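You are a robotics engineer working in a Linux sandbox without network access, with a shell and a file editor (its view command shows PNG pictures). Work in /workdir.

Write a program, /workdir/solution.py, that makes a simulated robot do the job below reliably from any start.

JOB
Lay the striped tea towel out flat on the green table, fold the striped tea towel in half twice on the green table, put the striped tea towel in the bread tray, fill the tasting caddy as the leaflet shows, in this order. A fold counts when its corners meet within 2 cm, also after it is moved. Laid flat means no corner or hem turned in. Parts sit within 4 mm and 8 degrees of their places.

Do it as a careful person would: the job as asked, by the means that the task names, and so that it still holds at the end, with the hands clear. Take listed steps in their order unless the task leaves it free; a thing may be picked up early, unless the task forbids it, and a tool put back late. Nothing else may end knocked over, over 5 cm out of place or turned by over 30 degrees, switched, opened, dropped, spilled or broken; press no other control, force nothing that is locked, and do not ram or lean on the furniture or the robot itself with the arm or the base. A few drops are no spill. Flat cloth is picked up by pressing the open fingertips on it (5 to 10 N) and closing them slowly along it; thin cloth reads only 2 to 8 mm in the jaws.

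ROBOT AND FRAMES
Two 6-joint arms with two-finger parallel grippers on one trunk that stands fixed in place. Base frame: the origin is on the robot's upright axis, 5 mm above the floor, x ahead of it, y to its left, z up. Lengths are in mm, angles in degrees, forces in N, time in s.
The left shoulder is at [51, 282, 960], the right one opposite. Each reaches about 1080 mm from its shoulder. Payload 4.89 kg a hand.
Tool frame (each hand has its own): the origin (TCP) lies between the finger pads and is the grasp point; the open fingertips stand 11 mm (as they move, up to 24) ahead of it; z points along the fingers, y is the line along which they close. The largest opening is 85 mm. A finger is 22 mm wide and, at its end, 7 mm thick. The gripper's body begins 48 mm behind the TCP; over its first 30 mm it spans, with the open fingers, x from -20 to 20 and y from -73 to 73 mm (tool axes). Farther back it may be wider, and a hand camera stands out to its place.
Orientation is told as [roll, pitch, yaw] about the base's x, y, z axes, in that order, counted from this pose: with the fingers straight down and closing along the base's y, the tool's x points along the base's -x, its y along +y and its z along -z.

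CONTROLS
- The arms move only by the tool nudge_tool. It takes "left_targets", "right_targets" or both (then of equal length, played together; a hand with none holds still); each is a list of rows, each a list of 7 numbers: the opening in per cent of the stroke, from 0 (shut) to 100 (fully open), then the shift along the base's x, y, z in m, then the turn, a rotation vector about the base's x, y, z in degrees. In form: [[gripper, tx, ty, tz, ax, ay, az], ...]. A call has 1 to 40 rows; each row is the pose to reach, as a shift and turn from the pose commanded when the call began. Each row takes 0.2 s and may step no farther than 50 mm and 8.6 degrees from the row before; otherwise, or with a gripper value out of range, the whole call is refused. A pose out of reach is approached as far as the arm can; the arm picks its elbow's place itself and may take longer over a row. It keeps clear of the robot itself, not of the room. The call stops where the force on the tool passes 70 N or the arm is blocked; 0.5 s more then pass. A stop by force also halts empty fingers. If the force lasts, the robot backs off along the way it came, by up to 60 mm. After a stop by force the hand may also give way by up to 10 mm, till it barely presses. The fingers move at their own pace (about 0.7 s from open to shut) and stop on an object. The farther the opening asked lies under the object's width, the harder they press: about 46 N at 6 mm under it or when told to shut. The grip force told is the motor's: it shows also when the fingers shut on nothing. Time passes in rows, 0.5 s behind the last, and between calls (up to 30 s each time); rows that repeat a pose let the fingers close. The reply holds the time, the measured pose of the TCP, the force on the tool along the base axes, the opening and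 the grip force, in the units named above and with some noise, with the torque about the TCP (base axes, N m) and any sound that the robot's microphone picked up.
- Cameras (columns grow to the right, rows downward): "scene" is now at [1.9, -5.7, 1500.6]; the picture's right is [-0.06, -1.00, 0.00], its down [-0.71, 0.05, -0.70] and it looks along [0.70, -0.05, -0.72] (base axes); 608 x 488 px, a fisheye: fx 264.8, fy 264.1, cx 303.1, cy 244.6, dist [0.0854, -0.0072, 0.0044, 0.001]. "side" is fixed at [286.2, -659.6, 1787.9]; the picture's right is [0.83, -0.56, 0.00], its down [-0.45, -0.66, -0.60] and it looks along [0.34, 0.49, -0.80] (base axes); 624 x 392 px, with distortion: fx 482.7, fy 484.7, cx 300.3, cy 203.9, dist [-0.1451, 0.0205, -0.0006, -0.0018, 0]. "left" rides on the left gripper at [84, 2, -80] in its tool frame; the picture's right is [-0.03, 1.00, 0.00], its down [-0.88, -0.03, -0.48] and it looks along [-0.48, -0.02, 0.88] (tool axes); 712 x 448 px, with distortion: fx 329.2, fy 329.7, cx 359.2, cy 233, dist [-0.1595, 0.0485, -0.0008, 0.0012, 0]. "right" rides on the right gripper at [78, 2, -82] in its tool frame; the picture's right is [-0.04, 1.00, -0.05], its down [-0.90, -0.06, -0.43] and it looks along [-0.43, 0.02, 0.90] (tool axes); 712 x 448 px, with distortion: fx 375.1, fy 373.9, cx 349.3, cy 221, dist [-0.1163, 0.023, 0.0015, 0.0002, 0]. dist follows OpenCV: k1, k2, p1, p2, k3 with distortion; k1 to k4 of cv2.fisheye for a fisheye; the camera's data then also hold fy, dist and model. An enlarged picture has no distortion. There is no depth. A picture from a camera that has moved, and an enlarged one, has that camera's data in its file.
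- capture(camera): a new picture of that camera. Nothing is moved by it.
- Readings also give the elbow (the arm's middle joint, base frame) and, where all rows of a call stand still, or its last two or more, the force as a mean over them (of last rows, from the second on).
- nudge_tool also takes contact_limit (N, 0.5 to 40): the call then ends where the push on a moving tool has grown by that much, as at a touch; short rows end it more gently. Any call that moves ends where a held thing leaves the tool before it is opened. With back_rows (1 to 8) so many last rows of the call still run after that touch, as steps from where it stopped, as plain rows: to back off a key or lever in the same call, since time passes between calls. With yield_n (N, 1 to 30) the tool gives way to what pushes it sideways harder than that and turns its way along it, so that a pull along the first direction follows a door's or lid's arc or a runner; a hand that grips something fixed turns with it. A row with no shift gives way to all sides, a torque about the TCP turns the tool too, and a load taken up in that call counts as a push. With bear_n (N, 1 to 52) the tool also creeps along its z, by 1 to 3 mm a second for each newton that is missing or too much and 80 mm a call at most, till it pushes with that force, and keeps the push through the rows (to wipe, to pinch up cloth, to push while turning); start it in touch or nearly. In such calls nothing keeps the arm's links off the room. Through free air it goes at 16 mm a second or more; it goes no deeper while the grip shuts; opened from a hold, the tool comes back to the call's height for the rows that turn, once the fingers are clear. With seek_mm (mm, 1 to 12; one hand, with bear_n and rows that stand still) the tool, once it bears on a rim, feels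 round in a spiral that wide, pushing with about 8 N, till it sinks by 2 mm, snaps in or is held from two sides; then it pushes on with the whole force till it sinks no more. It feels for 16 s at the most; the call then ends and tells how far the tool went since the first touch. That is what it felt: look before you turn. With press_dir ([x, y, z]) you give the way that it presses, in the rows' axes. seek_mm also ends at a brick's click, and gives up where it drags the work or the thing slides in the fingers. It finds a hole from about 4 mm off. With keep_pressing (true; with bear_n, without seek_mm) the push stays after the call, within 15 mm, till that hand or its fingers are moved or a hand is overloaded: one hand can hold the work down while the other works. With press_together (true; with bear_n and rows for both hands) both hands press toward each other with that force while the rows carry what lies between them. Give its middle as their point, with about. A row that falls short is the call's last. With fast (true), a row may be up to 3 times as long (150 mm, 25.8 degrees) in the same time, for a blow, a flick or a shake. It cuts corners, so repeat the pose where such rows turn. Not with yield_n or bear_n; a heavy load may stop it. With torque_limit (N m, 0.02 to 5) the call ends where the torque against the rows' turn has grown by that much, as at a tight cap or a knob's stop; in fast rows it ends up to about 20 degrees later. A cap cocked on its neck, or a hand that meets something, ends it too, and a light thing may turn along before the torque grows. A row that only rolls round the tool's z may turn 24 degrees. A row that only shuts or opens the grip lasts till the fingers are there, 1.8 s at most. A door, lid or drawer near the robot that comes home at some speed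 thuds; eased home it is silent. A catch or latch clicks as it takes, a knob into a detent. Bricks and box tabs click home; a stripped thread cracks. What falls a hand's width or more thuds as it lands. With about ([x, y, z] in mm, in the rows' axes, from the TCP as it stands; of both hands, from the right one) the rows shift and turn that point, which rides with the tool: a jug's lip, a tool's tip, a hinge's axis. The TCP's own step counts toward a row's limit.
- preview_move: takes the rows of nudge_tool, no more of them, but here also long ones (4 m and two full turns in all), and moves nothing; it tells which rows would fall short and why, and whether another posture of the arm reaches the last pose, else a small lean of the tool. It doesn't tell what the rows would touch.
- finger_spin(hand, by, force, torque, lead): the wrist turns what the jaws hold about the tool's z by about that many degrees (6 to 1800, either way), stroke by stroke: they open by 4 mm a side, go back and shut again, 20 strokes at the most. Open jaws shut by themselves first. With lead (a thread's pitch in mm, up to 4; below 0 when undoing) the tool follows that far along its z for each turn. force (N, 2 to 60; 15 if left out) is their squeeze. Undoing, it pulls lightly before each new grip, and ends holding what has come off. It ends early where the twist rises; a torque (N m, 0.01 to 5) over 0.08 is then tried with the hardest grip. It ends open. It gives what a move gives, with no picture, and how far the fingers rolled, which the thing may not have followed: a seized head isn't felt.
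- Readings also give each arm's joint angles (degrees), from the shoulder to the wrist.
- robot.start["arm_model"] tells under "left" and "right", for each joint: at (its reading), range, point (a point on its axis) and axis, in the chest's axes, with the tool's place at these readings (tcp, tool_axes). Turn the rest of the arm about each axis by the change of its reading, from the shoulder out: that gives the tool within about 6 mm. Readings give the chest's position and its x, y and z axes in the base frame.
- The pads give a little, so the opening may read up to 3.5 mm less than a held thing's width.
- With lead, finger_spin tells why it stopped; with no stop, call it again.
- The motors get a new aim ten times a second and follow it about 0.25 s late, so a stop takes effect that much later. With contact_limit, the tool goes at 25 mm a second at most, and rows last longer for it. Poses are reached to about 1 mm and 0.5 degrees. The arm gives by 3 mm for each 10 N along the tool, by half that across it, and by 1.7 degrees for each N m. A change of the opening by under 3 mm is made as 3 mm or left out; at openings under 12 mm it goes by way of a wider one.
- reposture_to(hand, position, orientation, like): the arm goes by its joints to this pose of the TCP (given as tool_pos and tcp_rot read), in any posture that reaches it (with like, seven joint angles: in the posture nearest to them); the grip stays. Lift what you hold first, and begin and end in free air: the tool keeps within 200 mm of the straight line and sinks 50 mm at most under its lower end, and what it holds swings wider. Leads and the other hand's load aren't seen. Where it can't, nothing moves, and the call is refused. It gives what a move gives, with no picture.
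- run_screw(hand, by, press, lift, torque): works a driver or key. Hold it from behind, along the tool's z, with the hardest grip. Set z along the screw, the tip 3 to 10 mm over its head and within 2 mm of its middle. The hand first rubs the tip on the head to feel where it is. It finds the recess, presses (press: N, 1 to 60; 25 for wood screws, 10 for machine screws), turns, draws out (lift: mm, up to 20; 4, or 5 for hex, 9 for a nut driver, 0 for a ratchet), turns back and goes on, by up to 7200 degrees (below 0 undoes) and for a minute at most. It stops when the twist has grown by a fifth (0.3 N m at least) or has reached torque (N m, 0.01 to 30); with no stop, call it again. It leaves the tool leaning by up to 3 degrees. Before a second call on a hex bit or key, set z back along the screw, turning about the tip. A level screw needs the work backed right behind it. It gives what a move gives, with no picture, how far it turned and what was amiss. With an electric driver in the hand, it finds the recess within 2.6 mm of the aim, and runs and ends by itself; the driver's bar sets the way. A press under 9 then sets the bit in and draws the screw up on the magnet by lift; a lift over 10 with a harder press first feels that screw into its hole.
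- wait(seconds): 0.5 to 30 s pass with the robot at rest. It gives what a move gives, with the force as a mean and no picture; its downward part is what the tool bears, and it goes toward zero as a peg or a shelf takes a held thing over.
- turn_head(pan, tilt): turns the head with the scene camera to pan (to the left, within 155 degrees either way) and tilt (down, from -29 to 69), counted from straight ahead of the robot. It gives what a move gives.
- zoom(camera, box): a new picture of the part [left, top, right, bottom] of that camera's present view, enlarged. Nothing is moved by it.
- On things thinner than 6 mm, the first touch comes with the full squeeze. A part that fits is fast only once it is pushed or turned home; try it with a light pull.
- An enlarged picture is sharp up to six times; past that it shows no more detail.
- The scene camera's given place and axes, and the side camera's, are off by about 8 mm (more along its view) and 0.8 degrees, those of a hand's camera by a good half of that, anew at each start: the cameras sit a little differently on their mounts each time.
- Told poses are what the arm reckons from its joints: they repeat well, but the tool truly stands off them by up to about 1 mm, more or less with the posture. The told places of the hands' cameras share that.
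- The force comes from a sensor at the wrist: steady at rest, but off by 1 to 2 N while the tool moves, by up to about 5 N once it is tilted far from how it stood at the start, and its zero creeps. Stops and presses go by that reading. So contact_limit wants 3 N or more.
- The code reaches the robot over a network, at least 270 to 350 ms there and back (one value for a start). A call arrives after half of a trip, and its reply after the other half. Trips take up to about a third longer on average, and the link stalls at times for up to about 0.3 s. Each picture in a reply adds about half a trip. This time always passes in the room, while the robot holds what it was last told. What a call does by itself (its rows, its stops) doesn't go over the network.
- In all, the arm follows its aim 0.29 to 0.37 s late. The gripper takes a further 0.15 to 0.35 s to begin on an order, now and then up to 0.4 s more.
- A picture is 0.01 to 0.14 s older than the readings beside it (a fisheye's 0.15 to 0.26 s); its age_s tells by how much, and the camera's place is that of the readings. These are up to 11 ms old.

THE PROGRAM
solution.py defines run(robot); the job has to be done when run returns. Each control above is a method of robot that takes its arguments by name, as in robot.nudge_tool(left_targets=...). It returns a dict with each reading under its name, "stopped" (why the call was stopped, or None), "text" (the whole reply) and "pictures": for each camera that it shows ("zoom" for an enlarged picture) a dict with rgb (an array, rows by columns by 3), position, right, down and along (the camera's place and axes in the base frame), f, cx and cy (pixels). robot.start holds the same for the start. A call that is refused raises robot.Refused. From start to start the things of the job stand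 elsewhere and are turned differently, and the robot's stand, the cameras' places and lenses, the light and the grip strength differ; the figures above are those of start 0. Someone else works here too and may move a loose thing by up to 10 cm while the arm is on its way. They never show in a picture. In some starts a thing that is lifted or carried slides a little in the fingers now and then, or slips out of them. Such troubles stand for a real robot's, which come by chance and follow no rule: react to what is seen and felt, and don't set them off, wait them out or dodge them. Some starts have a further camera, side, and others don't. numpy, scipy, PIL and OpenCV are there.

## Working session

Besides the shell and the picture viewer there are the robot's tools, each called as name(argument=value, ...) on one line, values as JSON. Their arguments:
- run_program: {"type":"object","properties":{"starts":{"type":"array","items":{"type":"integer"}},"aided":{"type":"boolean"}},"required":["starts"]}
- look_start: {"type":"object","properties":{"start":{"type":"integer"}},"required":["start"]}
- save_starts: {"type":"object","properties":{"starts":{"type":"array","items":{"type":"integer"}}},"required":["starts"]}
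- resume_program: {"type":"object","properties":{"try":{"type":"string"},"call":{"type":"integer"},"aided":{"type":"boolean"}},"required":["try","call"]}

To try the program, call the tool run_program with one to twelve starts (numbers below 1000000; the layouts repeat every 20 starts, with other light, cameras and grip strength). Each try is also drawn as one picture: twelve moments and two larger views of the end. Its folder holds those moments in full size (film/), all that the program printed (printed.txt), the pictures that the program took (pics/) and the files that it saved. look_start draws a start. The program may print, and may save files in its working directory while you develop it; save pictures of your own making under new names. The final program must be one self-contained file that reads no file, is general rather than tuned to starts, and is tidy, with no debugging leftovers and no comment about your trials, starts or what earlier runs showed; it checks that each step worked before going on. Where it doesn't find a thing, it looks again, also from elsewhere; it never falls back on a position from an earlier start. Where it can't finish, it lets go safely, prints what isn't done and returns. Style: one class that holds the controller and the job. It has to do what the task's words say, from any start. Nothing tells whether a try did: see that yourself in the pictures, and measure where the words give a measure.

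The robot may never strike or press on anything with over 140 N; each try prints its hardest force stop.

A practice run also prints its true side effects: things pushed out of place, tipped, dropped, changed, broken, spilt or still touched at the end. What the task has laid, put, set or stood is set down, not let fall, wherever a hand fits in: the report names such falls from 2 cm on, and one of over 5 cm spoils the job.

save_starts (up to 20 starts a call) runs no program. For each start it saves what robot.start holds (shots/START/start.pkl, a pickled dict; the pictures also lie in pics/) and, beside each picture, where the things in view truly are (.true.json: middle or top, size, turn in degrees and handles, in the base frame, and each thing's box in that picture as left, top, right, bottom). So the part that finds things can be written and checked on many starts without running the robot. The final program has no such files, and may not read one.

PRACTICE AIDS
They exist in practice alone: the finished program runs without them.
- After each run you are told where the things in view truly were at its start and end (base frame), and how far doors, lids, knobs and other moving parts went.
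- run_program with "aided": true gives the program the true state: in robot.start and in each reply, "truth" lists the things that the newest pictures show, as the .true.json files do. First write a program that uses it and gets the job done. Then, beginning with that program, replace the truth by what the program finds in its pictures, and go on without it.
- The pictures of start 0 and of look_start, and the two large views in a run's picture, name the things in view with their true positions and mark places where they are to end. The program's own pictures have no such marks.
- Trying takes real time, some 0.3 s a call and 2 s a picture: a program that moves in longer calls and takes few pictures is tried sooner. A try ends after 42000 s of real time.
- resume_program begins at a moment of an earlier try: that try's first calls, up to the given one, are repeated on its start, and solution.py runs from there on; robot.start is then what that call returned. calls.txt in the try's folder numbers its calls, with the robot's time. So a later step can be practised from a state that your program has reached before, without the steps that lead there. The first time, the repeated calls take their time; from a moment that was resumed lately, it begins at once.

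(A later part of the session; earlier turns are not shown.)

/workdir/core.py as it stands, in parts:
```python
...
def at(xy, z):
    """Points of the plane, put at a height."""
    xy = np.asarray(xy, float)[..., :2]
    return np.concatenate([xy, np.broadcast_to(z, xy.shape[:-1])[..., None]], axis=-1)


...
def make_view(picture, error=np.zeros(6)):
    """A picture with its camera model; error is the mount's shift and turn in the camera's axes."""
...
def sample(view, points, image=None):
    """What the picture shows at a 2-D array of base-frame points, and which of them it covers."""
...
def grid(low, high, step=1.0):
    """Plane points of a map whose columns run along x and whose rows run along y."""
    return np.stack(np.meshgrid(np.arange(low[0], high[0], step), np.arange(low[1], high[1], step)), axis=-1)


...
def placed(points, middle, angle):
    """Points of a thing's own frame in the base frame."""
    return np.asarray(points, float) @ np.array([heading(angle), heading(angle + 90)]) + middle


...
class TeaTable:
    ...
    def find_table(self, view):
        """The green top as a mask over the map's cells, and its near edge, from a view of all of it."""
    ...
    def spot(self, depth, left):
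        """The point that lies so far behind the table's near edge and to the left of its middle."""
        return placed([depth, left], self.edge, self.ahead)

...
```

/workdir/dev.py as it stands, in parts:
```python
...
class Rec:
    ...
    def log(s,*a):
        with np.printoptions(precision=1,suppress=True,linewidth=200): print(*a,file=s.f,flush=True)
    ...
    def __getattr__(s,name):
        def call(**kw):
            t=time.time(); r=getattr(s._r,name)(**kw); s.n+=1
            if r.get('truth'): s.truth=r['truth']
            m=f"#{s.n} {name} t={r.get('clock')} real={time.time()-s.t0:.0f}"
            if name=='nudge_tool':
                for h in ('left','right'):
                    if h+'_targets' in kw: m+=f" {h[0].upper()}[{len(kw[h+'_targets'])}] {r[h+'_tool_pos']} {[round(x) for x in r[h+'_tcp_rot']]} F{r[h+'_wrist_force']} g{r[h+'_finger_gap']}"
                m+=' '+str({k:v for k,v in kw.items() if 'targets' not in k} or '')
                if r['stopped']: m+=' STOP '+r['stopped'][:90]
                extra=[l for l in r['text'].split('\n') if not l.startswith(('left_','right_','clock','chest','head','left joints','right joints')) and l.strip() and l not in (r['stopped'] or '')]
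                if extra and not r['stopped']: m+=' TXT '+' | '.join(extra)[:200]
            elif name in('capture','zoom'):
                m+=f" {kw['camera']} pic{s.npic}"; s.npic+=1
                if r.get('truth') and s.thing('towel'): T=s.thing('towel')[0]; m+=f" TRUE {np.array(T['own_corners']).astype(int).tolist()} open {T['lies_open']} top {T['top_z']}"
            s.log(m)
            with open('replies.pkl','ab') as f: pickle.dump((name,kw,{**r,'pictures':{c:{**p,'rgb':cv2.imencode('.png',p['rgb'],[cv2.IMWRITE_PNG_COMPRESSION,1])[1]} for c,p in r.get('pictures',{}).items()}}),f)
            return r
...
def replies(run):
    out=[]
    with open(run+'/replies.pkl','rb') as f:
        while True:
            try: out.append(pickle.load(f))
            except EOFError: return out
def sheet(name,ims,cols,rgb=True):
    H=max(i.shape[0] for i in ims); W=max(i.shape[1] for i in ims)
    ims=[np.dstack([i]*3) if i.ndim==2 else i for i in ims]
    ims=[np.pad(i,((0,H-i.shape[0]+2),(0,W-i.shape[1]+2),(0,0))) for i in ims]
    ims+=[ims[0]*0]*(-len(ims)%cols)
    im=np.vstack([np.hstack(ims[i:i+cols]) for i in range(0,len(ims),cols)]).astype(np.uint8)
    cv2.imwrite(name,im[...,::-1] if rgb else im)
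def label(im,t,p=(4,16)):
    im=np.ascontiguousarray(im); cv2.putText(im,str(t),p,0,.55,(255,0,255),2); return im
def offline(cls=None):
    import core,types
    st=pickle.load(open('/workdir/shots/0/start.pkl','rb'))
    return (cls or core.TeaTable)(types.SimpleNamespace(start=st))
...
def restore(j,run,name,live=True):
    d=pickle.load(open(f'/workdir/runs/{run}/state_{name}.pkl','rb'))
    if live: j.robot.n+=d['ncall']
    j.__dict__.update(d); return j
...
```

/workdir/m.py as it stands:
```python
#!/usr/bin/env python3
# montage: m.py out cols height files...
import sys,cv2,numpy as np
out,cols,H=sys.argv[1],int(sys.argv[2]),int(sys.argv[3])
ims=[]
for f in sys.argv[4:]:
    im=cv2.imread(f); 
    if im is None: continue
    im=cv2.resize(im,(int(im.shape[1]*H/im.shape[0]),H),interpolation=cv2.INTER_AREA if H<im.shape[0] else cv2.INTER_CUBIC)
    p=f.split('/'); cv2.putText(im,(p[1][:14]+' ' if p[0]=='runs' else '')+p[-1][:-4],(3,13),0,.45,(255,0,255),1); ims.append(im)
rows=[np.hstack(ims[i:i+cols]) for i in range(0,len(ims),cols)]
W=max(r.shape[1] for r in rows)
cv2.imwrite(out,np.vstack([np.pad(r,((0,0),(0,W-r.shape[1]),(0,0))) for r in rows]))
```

run_program(starts=[0,10,12,27,28,38], aided=true)

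```text
start 0: the program ran to its end; ended at 255 s after 95 calls; force stops 0; side effects: none; picture: runs/008_start0/film.png
truly, at the start (base frame, mm): striped tea towel middle [772.0, 56.0, 761.0], its own corners [[882.0, 35.0, 736.0], [822.0, 92.0, 739.0], [730.0, -36.0, 736.0], [674.0, 41.0, 758.0]], 15% lying open; green table top [872.0, 38.0, 735.0], turned -92.0 degrees; bread tray top [768.0, 340.0, 740.0], turned -126.0 degrees; strawberry jam jar middle [692.0, -264.0, 757.0], turned -157.0 degrees; spoon pot middle [850.0, -169.0, 759.0], turned 168.0 degrees; marmalade jar middle [652.0, -214.0, 757.0], turned -177.0 degrees; spoon pot middle [916.0, -262.0, 759.0], turned -167.0 degrees; blueberry jam jar middle [685.0, -122.0, 757.0], turned -146.0 degrees; spoon pot middle [934.0, -337.0, 759.0], turned -165.0 degrees; bread tray middle [768.0, 340.0, 750.0], turned -126.0 degrees; collar middle [632.0, -658.0, 742.0], turned -168.0 degrees; collar middle [589.0, -791.0, 742.0], turned 173.0 degrees; green tea mini bagel middle [638.0, -569.0, 747.0], turned 57.0 degrees; plain mini bagel middle [601.0, -485.0, 747.0], turned -170.0 degrees
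truly, at the end (base frame, mm): striped tea towel middle [937.0, 3.0, 749.0], its own corners [[790.0, 130.0, 742.0], [929.0, 109.0, 754.0], [919.0, -139.0, 745.0], [924.0, -58.0, 744.0]], 38% lying open; green table top [872.0, 38.0, 735.0], turned -92.0 degrees; bread tray top [768.0, 340.0, 740.0], turned -126.0 degrees; strawberry jam jar middle [692.0, -264.0, 757.0], turned -157.0 degrees; spoon pot middle [599.0, -293.0, 759.0], turned 164.0 degrees; marmalade jar middle [652.0, -214.0, 757.0], turned -177.0 degrees; spoon pot middle [916.0, -262.0, 759.0], turned -167.0 degrees; blueberry jam jar middle [623.0, -363.0, 757.0], turned -166.0 degrees; spoon pot middle [934.0, -337.0, 759.0], turned -165.0 degrees; tasting caddy middle [806.0, -296.0, 746.0], turned -93.0 degrees; bread tray middle [768.0, 340.0, 750.0], turned -126.0 degrees; leaflet middle [1109.0, -107.0, 876.0], turned -101.0 degrees

start 10: the program ran to its end; ended at 288 s after 100 calls; force stops 0; side effects: none; picture: runs/008_start10/film.png
truly, at the start (base frame, mm): striped tea towel middle [790.0, -7.0, 759.0], its own corners [[894.0, -24.0, 739.0], [862.0, -93.0, 739.0], [637.0, -25.0, 739.0], [741.0, 52.0, 760.0]], 21% lying open; green table top [874.0, 30.0, 738.0], turned -93.0 degrees; bread tray top [880.0, 292.0, 743.0], turned -99.0 degrees; strawberry jam jar middle [619.0, -113.0, 759.0], turned 172.0 degrees; spoon pot middle [924.0, -352.0, 761.0], turned 155.0 degrees; marmalade jar middle [664.0, -339.0, 759.0], turned 163.0 degrees; spoon pot middle [911.0, -229.0, 761.0], turned -173.0 degrees; blueberry jam jar middle [938.0, -106.0, 759.0], turned -179.0 degrees; spoon pot middle [622.0, -213.0, 761.0], turned -159.0 degrees; tasting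 caddy middle [797.0, -301.0, 749.0], turned -80.0 degrees; bread tray middle [880.0, 292.0, 753.0], turned -99.0 degrees; cocoa mini bagel middle [761.0, -499.0, 750.0], turned -81.0 degrees; plain mini bagel middle [662.0, -508.0, 750.0], turned -130.0 degrees; dowel middle [867.0, -522.0, 815.0], turned -171.0 degrees; dowel middle [878.0, -571.0, 815.0], turned -171.0 degrees; plain mini bagel middle [748.0, -579.0, 750.0], turned 168.0 degrees
truly, at the end (base frame, mm): striped tea towel middle [898.0, 16.0, 753.0], its own corners [[764.0, 67.0, 759.0], [997.0, 133.0, 759.0], [779.0, -101.0, 744.0], [971.0, -150.0, 739.0]], 35% lying open; green table top [874.0, 30.0, 738.0], turned -93.0 degrees; bread tray top [880.0, 292.0, 743.0], turned -99.0 degrees; strawberry jam jar middle [591.0, -365.0, 759.0], turned 149.0 degrees; spoon pot middle [924.0, -352.0, 761.0], turned 155.0 degrees; marmalade jar middle [664.0, -339.0, 759.0], turned 163.0 degrees; spoon pot middle [911.0, -229.0, 761.0], turned -173.0 degrees; blueberry jam jar middle [597.0, -292.0, 759.0], turned 145.0 degrees; spoon pot middle [666.0, -267.0, 761.0], turned -166.0 degrees; tasting caddy middle [797.0, -301.0, 749.0], turned -80.0 degrees; bread tray middle [880.0, 292.0, 753.0], turned -99.0 degrees; leaflet middle [1106.0, -210.0, 881.0], turned -91.0 degrees

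start 12: the program ran to its end; ended at 253 s after 89 calls; force stops 0; side effects: none; picture: runs/008_start12/film.png
truly, at the start (base frame, mm): striped tea towel middle [774.0, 44.0, 761.0], its own corners [[884.0, 17.0, 740.0], [787.0, 8.0, 740.0], [627.0, 6.0, 740.0], [735.0, 89.0, 767.0]], 21% lying open; green table top [867.0, 81.0, 739.0], turned -88.0 degrees; bread tray top [785.0, 396.0, 745.0], turned -97.0 degrees; strawberry jam jar middle [948.0, -168.0, 762.0], turned 168.0 degrees; spoon pot middle [805.0, -65.0, 765.0], turned 164.0 degrees; marmalade jar middle [682.0, -178.0, 762.0], turned 175.0 degrees; spoon pot middle [657.0, -316.0, 765.0], turned -175.0 degrees; blueberry jam jar middle [720.0, -94.0, 762.0], turned -162.0 degrees; spoon pot middle [952.0, -334.0, 765.0], turned 161.0 degrees; bread tray middle [785.0, 396.0, 755.0], turned -97.0 degrees; plain mini bagel middle [675.0, -408.0, 751.0], turned -89.0 degrees; tasting caddy middle [813.0, -253.0, 751.0], turned -92.0 degrees; cocoa mini bagel middle [765.0, -437.0, 751.0], turned -75.0 degrees
truly, at the end (base frame, mm): striped tea towel middle [882.0, 92.0, 749.0], its own corners [[742.0, -15.0, 746.0], [962.0, -26.0, 741.0], [733.0, 134.0, 746.0], [962.0, 272.0, 740.0]], 44% lying open; green table top [867.0, 81.0, 739.0], turned -88.0 degrees; bread tray top [785.0, 396.0, 745.0], turned -97.0 degrees; strawberry jam jar middle [948.0, -168.0, 762.0], turned 168.0 degrees; spoon pot middle [620.0, -250.0, 765.0], turned 135.0 degrees; marmalade jar middle [682.0, -178.0, 762.0], turned 175.0 degrees; spoon pot middle [657.0, -316.0, 765.0], turned -175.0 degrees; blueberry jam jar middle [692.0, -250.0, 762.0], turned -174.0 degrees; spoon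 pot middle [952.0, -334.0, 765.0], turned 161.0 degrees; bread tray middle [785.0, 396.0, 755.0], turned -97.0 degrees; tasting caddy middle [813.0, -253.0, 751.0], turned -92.0 degrees; leaflet middle [1110.0, -115.0, 868.0], turned -85.0 degrees; dowel middle [912.0, -411.0, 821.0], turned -151.0 degrees

start 27: the program ran to its end; ended at 298 s after 105 calls; force stops 0; side effects: none; picture: runs/008_start27/film.png
truly, at the start (base frame, mm): striped tea towel middle [770.0, -120.0, 747.0], its own corners [[891.0, -66.0, 741.0], [789.0, -95.0, 732.0], [660.0, -137.0, 732.0], [789.0, -89.0, 774.0]], 19% lying open; green table top [901.0, -70.0, 731.0], turned -95.0 degrees; bread tray top [857.0, 142.0, 736.0], turned -86.0 degrees; strawberry jam jar middle [618.0, -327.0, 751.0], turned 173.0 degrees; spoon pot middle [921.0, -249.0, 754.0], turned 158.0 degrees; marmalade jar middle [986.0, -453.0, 751.0], turned 148.0 degrees; spoon pot middle [923.0, -354.0, 754.0], turned 163.0 degrees; blueberry jam jar middle [668.0, -420.0, 751.0], turned 176.0 degrees; spoon pot middle [690.0, -204.0, 754.0], turned 173.0 degrees; plain mini bagel middle [621.0, -528.0, 742.0], turned -133.0 degrees; green tea mini bagel middle [628.0, -678.0, 742.0], turned 71.0 degrees; bread tray middle [857.0, 142.0, 747.0], turned -86.0 degrees; cocoa mini bagel middle [758.0, -581.0, 742.0], turned -60.0 degrees; tasting caddy middle [821.0, -390.0, 741.0], turned -66.0 degrees; plain mini bagel middle [744.0, -670.0, 742.0], turned -173.0 degrees
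truly, at the end (base frame, mm): striped tea towel middle [903.0, -147.0, 746.0], its own corners [[981.0, -281.0, 757.0], [798.0, -205.0, 761.0], [1018.0, -20.0, 753.0], [848.0, -20.0, 732.0]], 27% lying open; green table top [901.0, -70.0, 731.0], turned -95.0 degrees; bread tray top [857.0, 142.0, 736.0], turned -86.0 degrees; strawberry jam jar middle [613.0, -370.0, 751.0], turned 168.0 degrees; spoon pot middle [605.0, -452.0, 754.0], turned 144.0 degrees; marmalade jar middle [986.0, -453.0, 751.0], turned 148.0 degrees; spoon pot middle [923.0, -354.0, 754.0], turned 163.0 degrees; blueberry jam jar middle [668.0, -420.0, 751.0], turned 176.0 degrees; spoon pot middle [725.0, -463.0, 754.0], turned 150.0 degrees; bread tray middle [857.0, 142.0, 747.0], turned -86.0 degrees; tasting caddy middle [821.0, -390.0, 741.0], turned -66.0 degrees; leaflet middle [1117.0, -202.0, 854.0], turned -86.0 degrees; dowel middle [889.0, -599.0, 808.0], turned -172.0 degrees; plain mini bagel middle [621.0, -528.0, 742.0], turned -133.0 degrees; cocoa mini bagel middle [758.0, -581.0, 742.0], turned -60.0 degrees

start 28: the program ran to its end; ended at 298 s after 110 calls; force stops 0; side effects: none; picture: runs/008_start28/film.png
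truly, at the start (base frame, mm): striped tea towel middle [746.0, 143.0, 756.0], its own corners [[779.0, 180.0, 735.0], [713.0, 240.0, 735.0], [708.0, 189.0, 735.0], [730.0, 151.0, 801.0]], 19% lying open; green table top [865.0, 149.0, 734.0], turned -84.0 degrees; bread tray top [839.0, 434.0, 739.0], turned -80.0 degrees; strawberry jam jar middle [763.0, -53.0, 757.0], turned -166.0 degrees; spoon pot middle [836.0, -3.0, 760.0], turned 158.0 degrees; marmalade jar middle [692.0, -131.0, 757.0], turned -141.0 degrees; spoon pot middle [991.0, -39.0, 760.0], turned -170.0 degrees; blueberry jam jar middle [670.0, -247.0, 757.0], turned -155.0 degrees; spoon pot middle [977.0, -155.0, 760.0], turned -150.0 degrees; plain mini bagel middle [710.0, -378.0, 746.0], turned -93.0 degrees; bread tray middle [839.0, 434.0, 748.0], turned -80.0 degrees; cocoa mini bagel middle [799.0, -381.0, 746.0], turned -64.0 degrees; tasting caddy middle [843.0, -178.0, 746.0], turned -72.0 degrees; green tea mini bagel middle [701.0, -490.0, 746.0], turned 94.0 degrees; plain mini bagel middle [851.0, -450.0, 746.0], turned -169.0 degrees; dowel middle [968.0, -404.0, 808.0], turned -150.0 degrees
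truly, at the end (base frame, mm): striped tea towel middle [866.0, 123.0, 744.0], its own corners [[962.0, 290.0, 735.0], [741.0, 188.0, 738.0], [1009.0, 27.0, 735.0], [758.0, 6.0, 737.0]], 37% lying open; green table top [865.0, 149.0, 734.0], turned -84.0 degrees; bread tray top [839.0, 434.0, 739.0], turned -80.0 degrees; strawberry jam jar middle [724.0, -197.0, 757.0], turned -176.0 degrees; spoon pot middle [741.0, -275.0, 760.0], turned 145.0 degrees; marmalade jar middle [692.0, -131.0, 757.0], turned -141.0 degrees; spoon pot middle [640.0, -180.0, 760.0], turned -170.0 degrees; blueberry jam jar middle [670.0, -247.0, 757.0], turned -155.0 degrees; spoon pot middle [977.0, -155.0, 760.0], turned -150.0 degrees; tasting caddy middle [843.0, -178.0, 746.0], turned -72.0 degrees; bread tray middle [839.0, 434.0, 748.0], turned -80.0 degrees; leaflet middle [1159.0, -32.0, 862.0], turned -77.0 degrees

start 38: the program ran to its end; ended at 290 s after 97 calls; force stops 0; side effects: none; picture: runs/008_start38/film.png
truly, at the start (base frame, mm): striped tea towel middle [777.0, 68.0, 767.0], its own corners [[897.0, 78.0, 748.0], [808.0, 113.0, 748.0], [634.0, 13.0, 748.0], [756.0, 102.0, 796.0]], 20% lying open; green table top [875.0, 84.0, 747.0], turned -89.0 degrees; bread tray top [832.0, 305.0, 752.0], turned -40.0 degrees; strawberry jam jar middle [769.0, -78.0, 770.0], turned -179.0 degrees; spoon pot middle [978.0, -132.0, 773.0], turned -140.0 degrees; marmalade jar middle [649.0, -251.0, 770.0], turned 150.0 degrees; spoon pot middle [934.0, -218.0, 773.0], turned -142.0 degrees; blueberry jam jar middle [634.0, -329.0, 770.0], turned -149.0 degrees; spoon pot middle [1053.0, -334.0, 773.0], turned -164.0 degrees; plain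 mini bagel middle [635.0, -407.0, 758.0], turned -106.0 degrees
truly, at the end (base frame, mm): striped tea towel middle [880.0, 12.0, 758.0], its own corners [[954.0, 201.0, 748.0], [756.0, 91.0, 748.0], [1008.0, -111.0, 766.0], [749.0, -85.0, 748.0]], 40% lying open; green table top [875.0, 84.0, 747.0], turned -89.0 degrees; bread tray top [832.0, 305.0, 752.0], turned -40.0 degrees; strawberry jam jar middle [704.0, -328.0, 770.0], turned 163.0 degrees; spoon pot middle [708.0, -268.0, 773.0], turned 175.0 degrees; marmalade jar middle [649.0, -251.0, 770.0], turned 150.0 degrees; spoon pot middle [934.0, -218.0, 773.0], turned -142.0 degrees; blueberry jam jar middle [634.0, -329.0, 770.0], turned -149.0 degrees; spoon pot middle [1053.0, -334.0, 773.0], turned -164.0 degrees; tasting caddy middle [829.0, -254.0, 759.0], turned -59.0 degrees; bread tray middle [832.0, 305.0, 762.0], turned -40.0 degrees; dowel middle [923.0, -453.0, 822.0], turned 174.0 degrees; leaflet middle [1146.0, -82.0, 871.0], turned -84.0 degrees; plain mini bagel middle [635.0, -407.0, 758.0], turned -106.0 degrees; cocoa mini bagel middle [745.0, -471.0, 758.0], turned -27.0 degrees; dowel middle [915.0, -498.0, 822.0], turned 174.0 degrees
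```

```bash
cd /workdir; grep -h "DBG taut\|>> pinch\|STOP" runs/008_start{0,10}/log.txt | grep -v "contact_limit': [456]" | cut -c1-250 | sed 's/^>> pinch.*=/pinch/' ; for s in 0 10 12 27 28 38; do grep -h "DBG taut" runs/008_start$s/log.txt | tr '\n' ' '; echo; done; python3 m.py v/a.png 6 280 runs/008_start*/see03.png runs/008_start*/see04.png runs/008_start*/see05.png; python3 m.py v/b.png 6 300 runs/008_start{0,10,28}/dbg*.png
```

```text
pinch True cpu 0.0
#57 nudge_tool t=147.6 real=367 L[40] [642.6, 84.0, 1195.3] [0, -1, -92] F[1.0, -10.6, 0.2] g3.6 R[40] [634.1, -70.9, 1195.8] [0, 0, 88] F[-1.4, 10.7, 0.8] g3.2 {'contact_limit': 3.5} STOP stopped in row 3 (right hand): the force on the tool changed 
DBG taut [148.46]
pinch True cpu 0.0
#72 nudge_tool t=191.4 real=727 L[40] [644.3, 160.6, 1195.7] [2, 1, -92] F[-0.5, -0.9, -0.4] g4.0 R[40] [632.8, -147.6, 1196.6] [-2, 1, 88] F[0.7, -0.2, 0.4] g1.6 {'contact_limit': 3.5} STOP stopped in row 17 (right hand): the force on the tool chang
DBG taut [303.29]
pinch True cpu 0.0
#86 nudge_tool t=234.2 real=988 L[40] [644.9, 148.3, 1196.1] [0, 1, -92] F[0.0, -0.8, 0.3] g4.3 R[40] [633.1, -135.2, 1196.0] [-2, 2, 88] F[0.4, 2.0, 0.9] g3.6 {'contact_limit': 3.5} STOP stopped in row 9 (right hand): the force on the tool changed b
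DBG taut [278.62]
pinch True cpu 0.1
#67 nudge_tool t=187.0 real=436 L[40] [652.6, 224.1, 1201.2] [0, 0, -93] F[-0.3, -2.1, -0.1] g2.8 R[40] [629.7, -200.2, 1201.5] [0, 0, 87] F[0.9, 2.1, -0.4] g2.8 {'contact_limit': 3.5} STOP stopped in row 37 (right hand): the force on the tool change
DBG taut [418.83]
pinch False cpu 0.0
pinch True cpu 0.0
#91 nudge_tool t=266.9 real=823 L[8] [653.1, 238.0, 1201.3] [0, 0, -93] F[0.1, -4.1, -0.6] g2.5 R[8] [629.7, -213.4, 1202.3] [0, 0, 87] F[0.4, 4.3, 0.1] g2.5 {'contact_limit': 3.5} STOP stopped in row 6 (right hand): the force on the tool changed by 
DBG taut [445.96]
DBG taut [148.46] DBG taut [303.29] DBG taut [278.62] 
DBG taut [418.83] DBG taut [445.96] 
DBG taut [424.92] DBG taut [401.14] 
DBG taut [250.46] DBG taut [376.64] DBG taut [415.53] 
DBG taut [224.14] DBG taut [268.87] DBG taut [473.41] 
DBG taut [433.79] DBG taut [440.19] DBG taut [459.06] 
```

View /workdir/v/a.png

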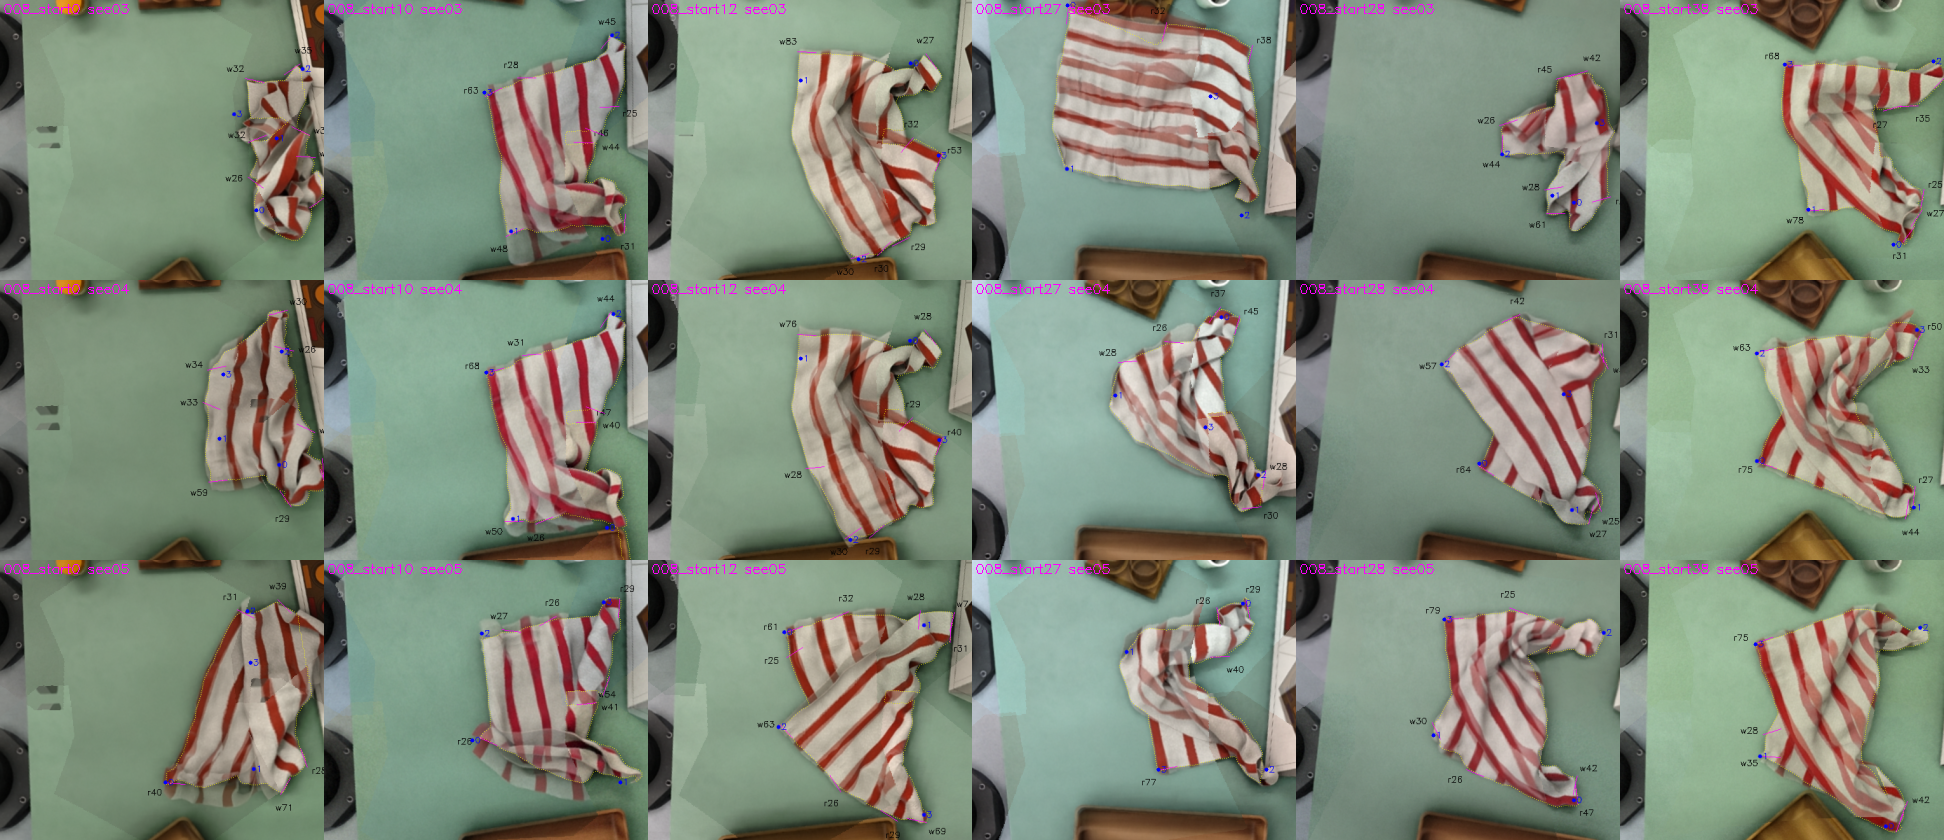

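View /workdir/v/b.png

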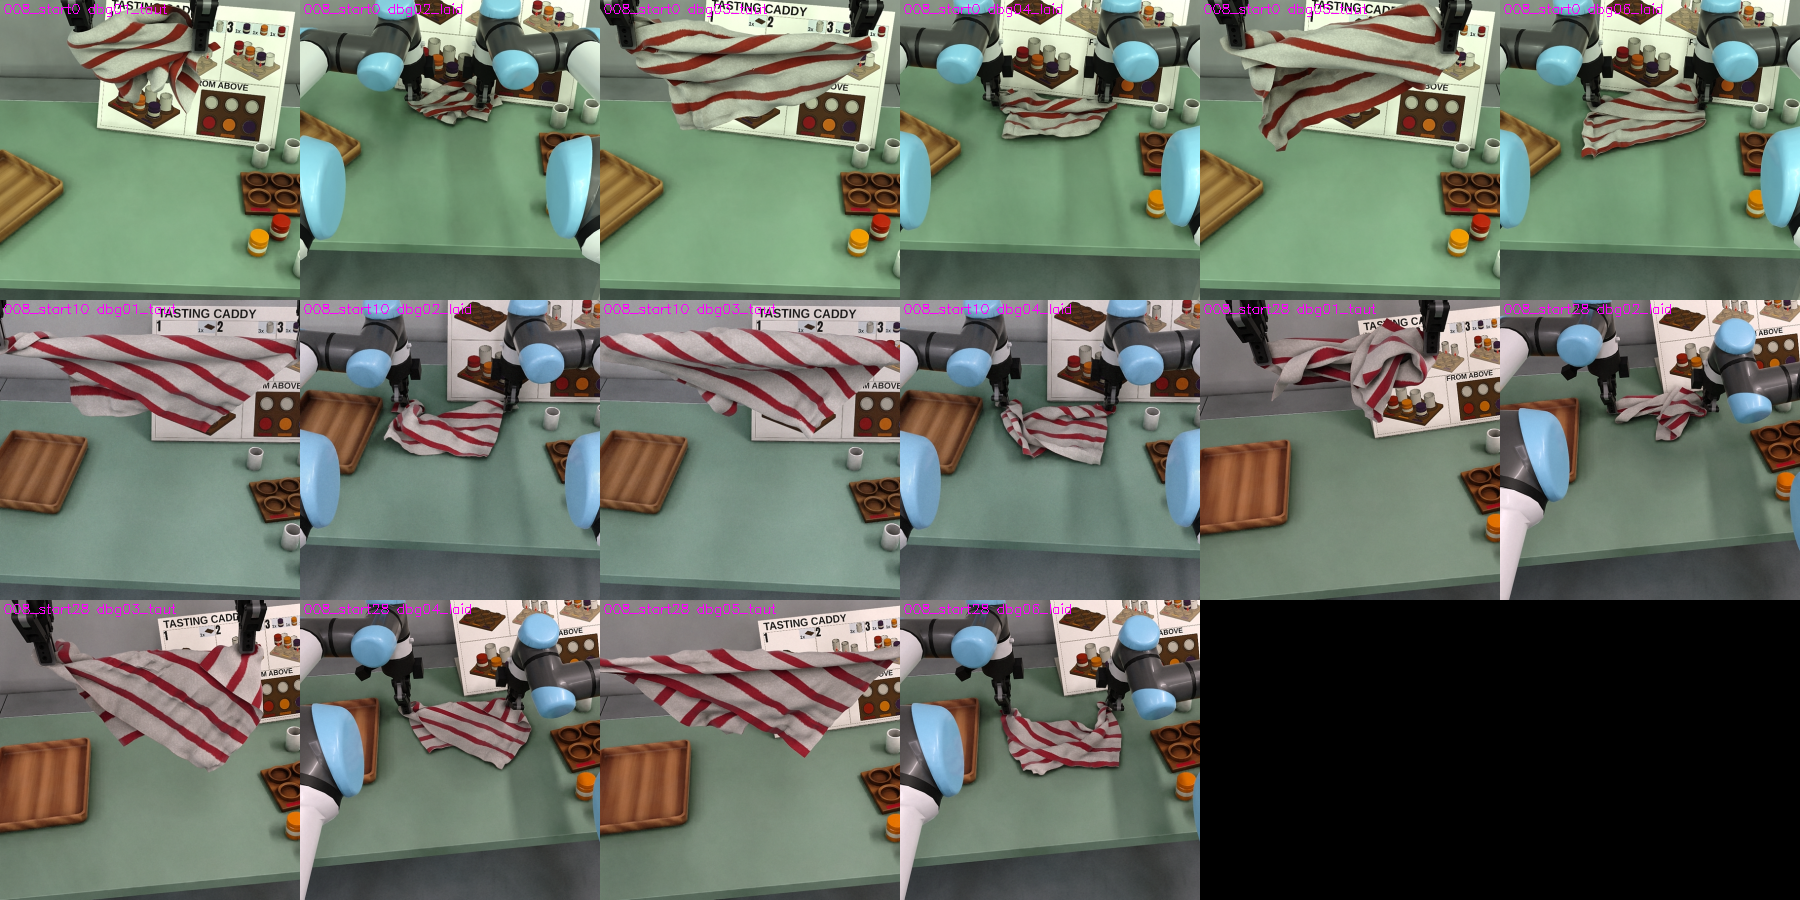

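```bash
cd /workdir && grep -h -B3 ">> pinch.*False" runs/008_start{10,12}/log.txt | cut -c1-330; grep -h "bear_n" runs/008_start38/log.txt | cut -c1-200|head -2; python3 - <<'E'
from dev import *
from core import *
for run in sorted(glob.glob('runs/008*')):
    C=np.array([[t for t in r['truth'] if 'towel' in t['name']][0]['own_corners'] for n,kw,r in replies(run) if r.get('truth') and any('towel' in t['name'] for t in r['truth'])])
    d=lambda a,b: round(np.linalg.norm(C[:,a]-C[:,b],axis=1).max())
    j=restore(offline(),run[5:],'see01',False)
    print(run,'short',d(0,1),d(2,3),'long',d(0,3),d(1,2),'diag',d(0,2),d(1,3),'scale',round(j.scale,2),'bed',round(j.bed),round(j.bed_depth))
print([l for l in open('runs/008_start38/log.txt') if 'bear_n' in l][0][-300:])
E
```

```text
#78 nudge_tool t=214.1 real=569 L[20] [812.5, 179.4, 870.8] [0, 0, -61] F[-0.5, 0.2, -0.2] g40.0 R[20] [789.4, -114.2, 870.7] [0, 0, -25] F[0.7, 0.3, 0.4] g40.3 
#79 nudge_tool t=216.2 real=573 L[6] [832.6, 129.6, 774.7] [0, 0, -61] F[0.0, 0.2, -0.2] g40.0 R[6] [808.3, -52.0, 774.9] [0, 0, -25] F[0.7, 0.2, 0.2] g40.3 
#80 nudge_tool t=223.7 real=622 L[8] [833.2, 129.5, 763.8] [0, 0, -61] F[0.0, 0.5, 6.9] g0.0 R[8] [808.6, -52.2, 763.9] [0, 0, -25] F[0.7, 0.1, 7.8] g2.8 {'bear_n': 7, 'press_dir': [0, 0, -1]}
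>> pinch [{'right': [808.3, -52.4, 0.0, -24.9, 0.0, -0.0], 'left': [832.7, 129.9, 0.0, -61.2, 0.0, -0.0]}] = False cpu 0.0
--
#68 nudge_tool t=187.5 real=491 L[17] [944.3, 165.4, 873.5] [0, -12, -12] F[0.0, 0.3, 1.1] g39.9 R[17] [759.0, -91.6, 871.9] [0, 0, 4] F[0.3, -0.8, -0.4] g39.9 
#69 nudge_tool t=189.8 real=494 L[6] [965.0, 121.7, 777.3] [0, -12, -12] F[0.3, 0.3, 1.2] g39.9 R[6] [777.2, -24.1, 775.4] [0, 0, 4] F[0.8, -0.2, -0.3] g39.9 
#70 nudge_tool t=194.6 real=522 L[8] [964.9, 121.9, 766.0] [0, -12, -12] F[-0.2, 0.6, 5.7] g0.0 R[8] [777.8, -22.9, 765.4] [0, 0, 4] F[-1.4, 0.3, 8.3] g10.1 {'bear_n': 7, 'press_dir': [0, 0, -1]}
>> pinch [{'right': [777.1, -24.1, 0.0, 3.5, 0.0, 0.0], 'left': [969.2, 120.7, 0.0, -12.5, 11.7, -2.6]}] = False cpu 0.0
#55 nudge_tool t=146.5 real=269 L[8] [884.3, 103.1, 775.3] [0, 0, 119] F[-0.7, 0.3, 7.0] g4.1 R[8] [646.4, 35.6, 772.8] [0, 0, 9] F[-0.6, 1.6, 6.9] g2.9 {'bear_n': 7, 'press_dir': [0, 0, -1]}
#70 nudge_tool t=198.9 real=609 L[8] [842.9, 90.5, 772.7] [0, 0, -4] F[-1.2, 0.7, 7.2] g2.4 R[8] [809.4, -92.3, 773.0] [0, 0, 0] F[-1.7, -0.3, 8.2] g2.4 {'bear_n': 7, 'press_dir': [0, 0, -1]}
runs/008_start0 short 177 168 long 242 265 diag 302 193 scale 1.02 bed -40 438
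runs/008_start10 short 258 221 long 369 390 diag 484 486 scale 0.97 bed -30 440
runs/008_start12 short 246 267 long 363 306 diag 449 384 scale 1.06 bed 13 432
runs/008_start27 short 258 203 long 355 318 diag 431 278 scale 0.97 bed -66 412
runs/008_start28 short 246 252 long 377 334 diag 498 238 scale 1.07 bed -11 458
runs/008_start38 short 258 271 long 369 370 diag 490 466 scale 1.07 bed -81 466
#55 nudge_tool t=146.5 real=269 L[8] [884.3, 103.1, 775.3] [0, 0, 119] F[-0.7, 0.3, 7.0] g4.1 R[8] [646.4, 35.6, 772.8] [0, 0, 9] F[-0.6, 1.6, 6.9] g2.9 {'bear_n': 7, 'press_dir': [0, 0, -1]}
```

```bash
cd /workdir && cat > t10.py <<'E'
import json,glob
from core import *
from dev import *
ims=[]
for s in range(20):
    T={}
    for f in glob.glob(f'shots/{s}/**/*.true.json',recursive=True):
        d=json.load(open(f)); d=d if isinstance(d,list) else d.get('things',d)
        for t in d: T[t['name']+('T' if 'top' in t else '')+(str(t['centre']) if 'pot' in t['name'] else '')]=t
    tb=T['green tableT']; a=tb['yaw']+90; c=np.array(tb['top'][:2])
    if s==0: print(tb,T.get('leaflet'),T.get('tasting caddy'))
    im=np.full((230,320,3),255,np.uint8); D=min(tb['size'])
    def px(p): q=placed(np.array(p)-c,0,-a); return np.int32(np.stack([160-q[...,1]/3,215-(q[...,0]+D/2)/3],-1))
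    def box(t,col): p=np.array(t.get('centre') or t['top'])[:2]; cv2.polylines(im,[px(placed(np.array([(1,1),(1,-1),(-1,-1),(-1,1)])*t['size'][:2]/2,p,t['yaw']))],1,col)
    box(tb,(0,160,0))
    for n,t in T.items():
        if n in('bread tray','tasting caddy','leaflet') or 'jar' in n or 'pot' in n: box(t,(160,60,0))
    q=placed(placed(np.array([(1,1),(1,-1),(-1,-1),(-1,1)])*T['bread tray']['size'][:2]/2,np.array(T['bread tray']['centre'][:2]),T['bread tray']['yaw'])-c,0,-a)[:,1].min()-175
    cv2.polylines(im,[px(placed(np.array([(1,1),(1,-1),(-1,-1),(-1,1)])*[215,135]+[215-D/2,q],c,a))],1,(255,0,0))
    ims.append(label(im,s))
sheet('v/a.png',ims,5)
E
python3 t10.py
```

```text
{'name': 'green table', 'top': [872.0, 38.0, 735.0], 'size': [890.0, 590.0], 'yaw': -92.0} None NoneTraceback (most recent call last):
  File "/workdir/t10.py", line 18, in <module>
    q=placed(placed(np.array([(1,1),(1,-1),(-1,-1),(-1,1)])*T['bread tray']['size'][:2]/2,np.array(T['bread tray']['centre'][:2]),T['bread tray']['yaw'])-c,0,-a)[:,1].min()-175
                                                            ~^^^^^^^^^^^^^^
KeyError: 'bread tray'
```

View /workdir/v/a.png

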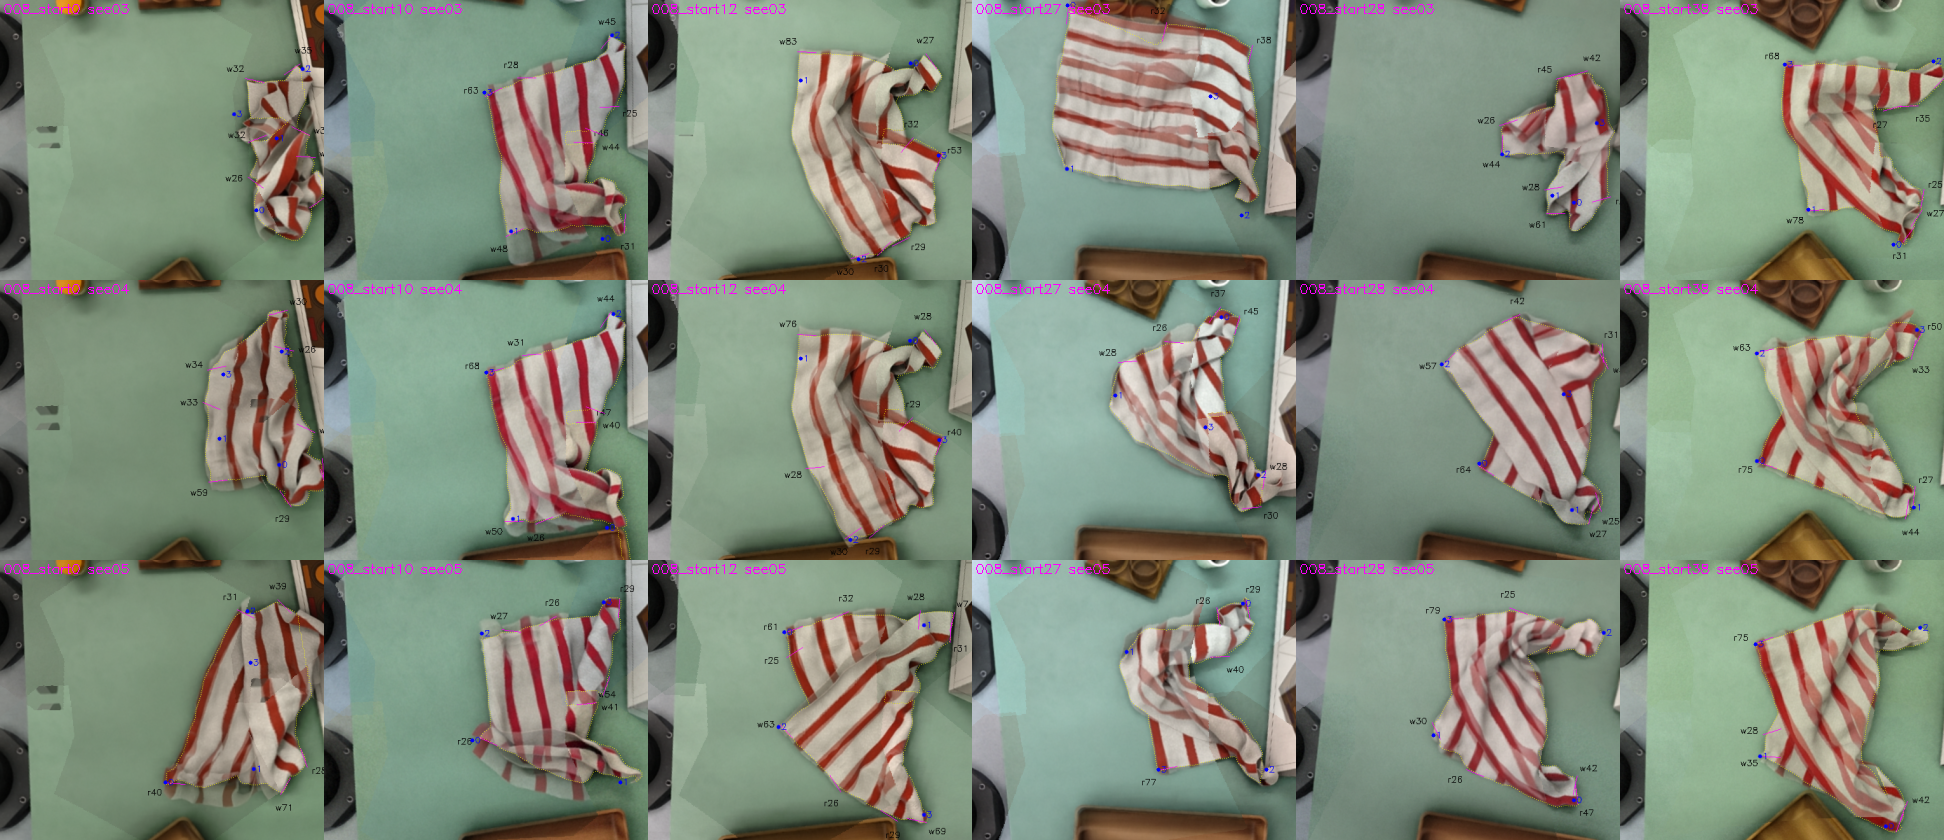

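```bash
cd /workdir && cat > t10.py <<'E'
import json,glob
from core import *
from dev import *
ims=[]
for s in range(20):
    T={}
    for f in glob.glob(f'shots/{s}/**/*.true.json',recursive=True):
        d=json.load(open(f)); d=d if isinstance(d,list) else d.get('things',d)
        for t in d: T[t['name']]=t
    tb=T['green table']; a=tb['yaw']+90; c=np.array(tb['top'][:2])
    v=make_view(pickle.load(open(f'shots/{s}/start.pkl','rb'))['pictures']['scene'])
    G=grid((-460,-260),(460,320),3); P=placed(np.stack([-G[...,1],-G[...,0]],-1),c,a)
    im=np.ascontiguousarray(sample(v,at(P,tb['top'][2]))[0])
    cv2.rectangle(im,((460-135+30)//3,(260+295)//3),((460+135+30)//3,(260+295-430)//3),(255,0,255))
    ims.append(label(im,s))
sheet('v/a.png',ims,5)
E
python3 t10.py
```

```text
Traceback (most recent call last):
  File "/workdir/t10.py", line 10, in <module>
    tb=T['green table']; a=tb['yaw']+90; c=np.array(tb['top'][:2])
       ~^^^^^^^^^^^^^^^
KeyError: 'green table'
```

View /workdir/v/a.png

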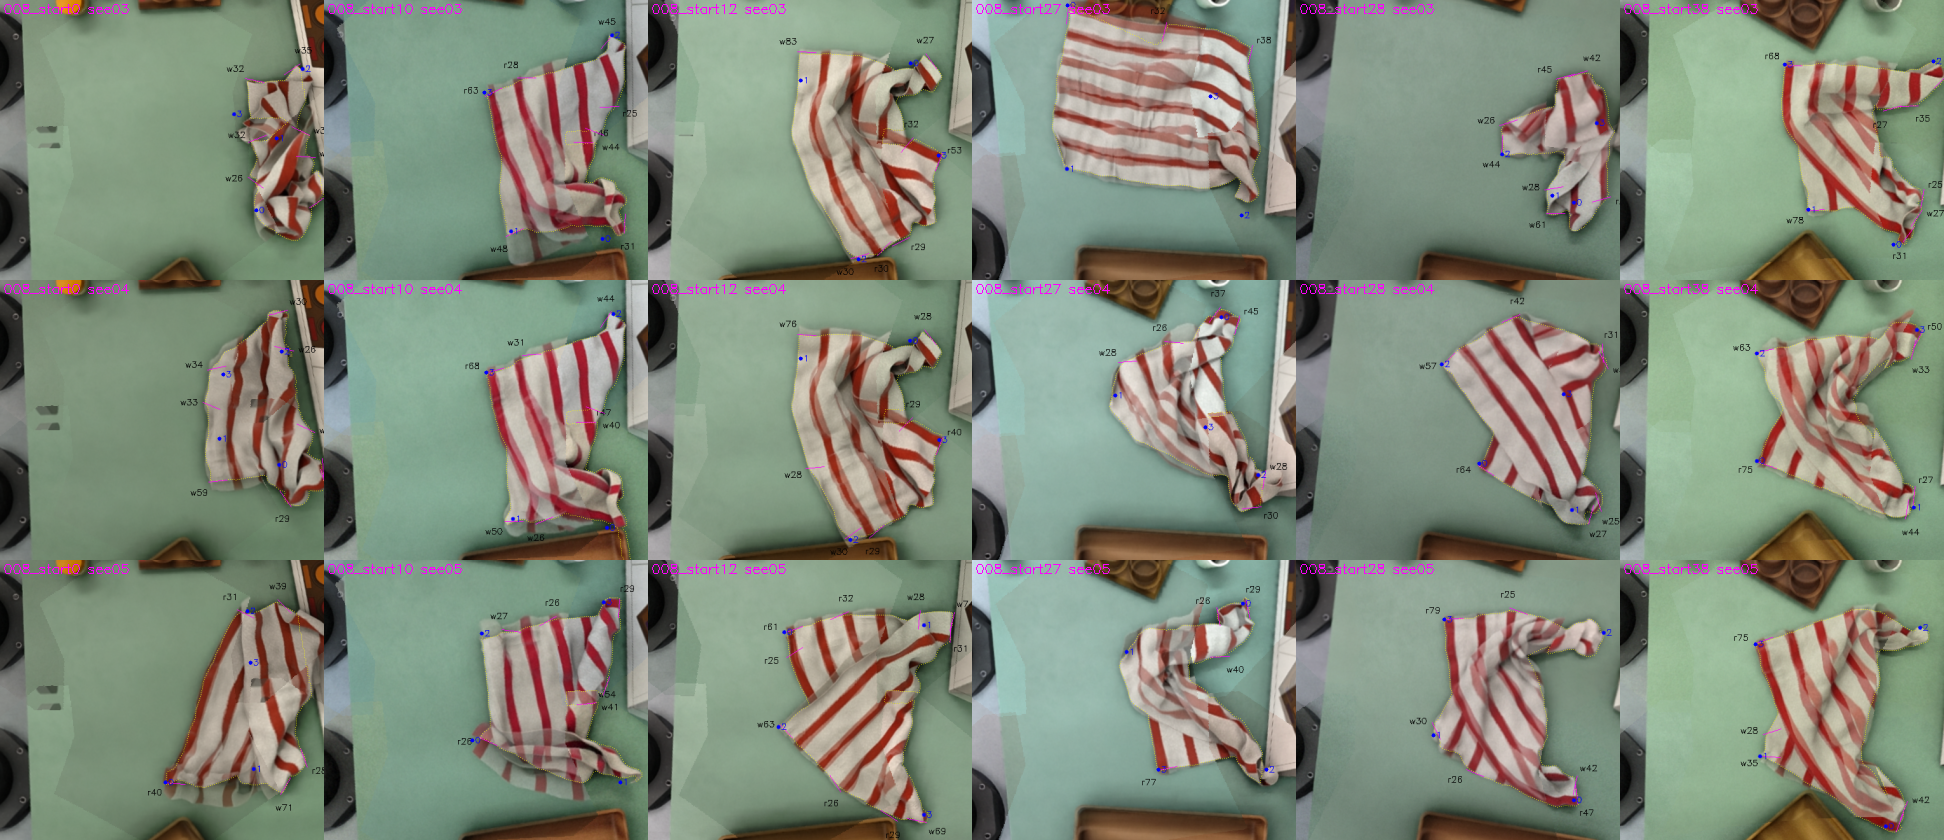

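```bash
cd /workdir && rm -f v/*.png; cat > t10.py <<'E'
import json,glob
from core import *
from dev import *
ims=[]
for s in range(20):
    v=make_view(pickle.load(open(f'shots/{s}/start.pkl','rb'))['pictures']['scene'])
    j=offline(); j.floor=740
    if not j.find_table(v): j.edge,j.ahead=np.array([580,0.]),0
    c=j.spot(295,0); a=j.ahead
    G=grid((-460,-260),(460,320),3); P=placed(np.stack([-G[...,1],-G[...,0]],-1),c,a)
    im=np.ascontiguousarray(sample(v,at(P,740))[0])
    cv2.rectangle(im,((460-135+30)//3,(260+295)//3),((460+135+30)//3,(260+295-430)//3),(255,0,255))
    ims.append(label(im,s))
sheet('v/a.png',ims,5)
E
python3 t10.py
```

```text
(no output)
```

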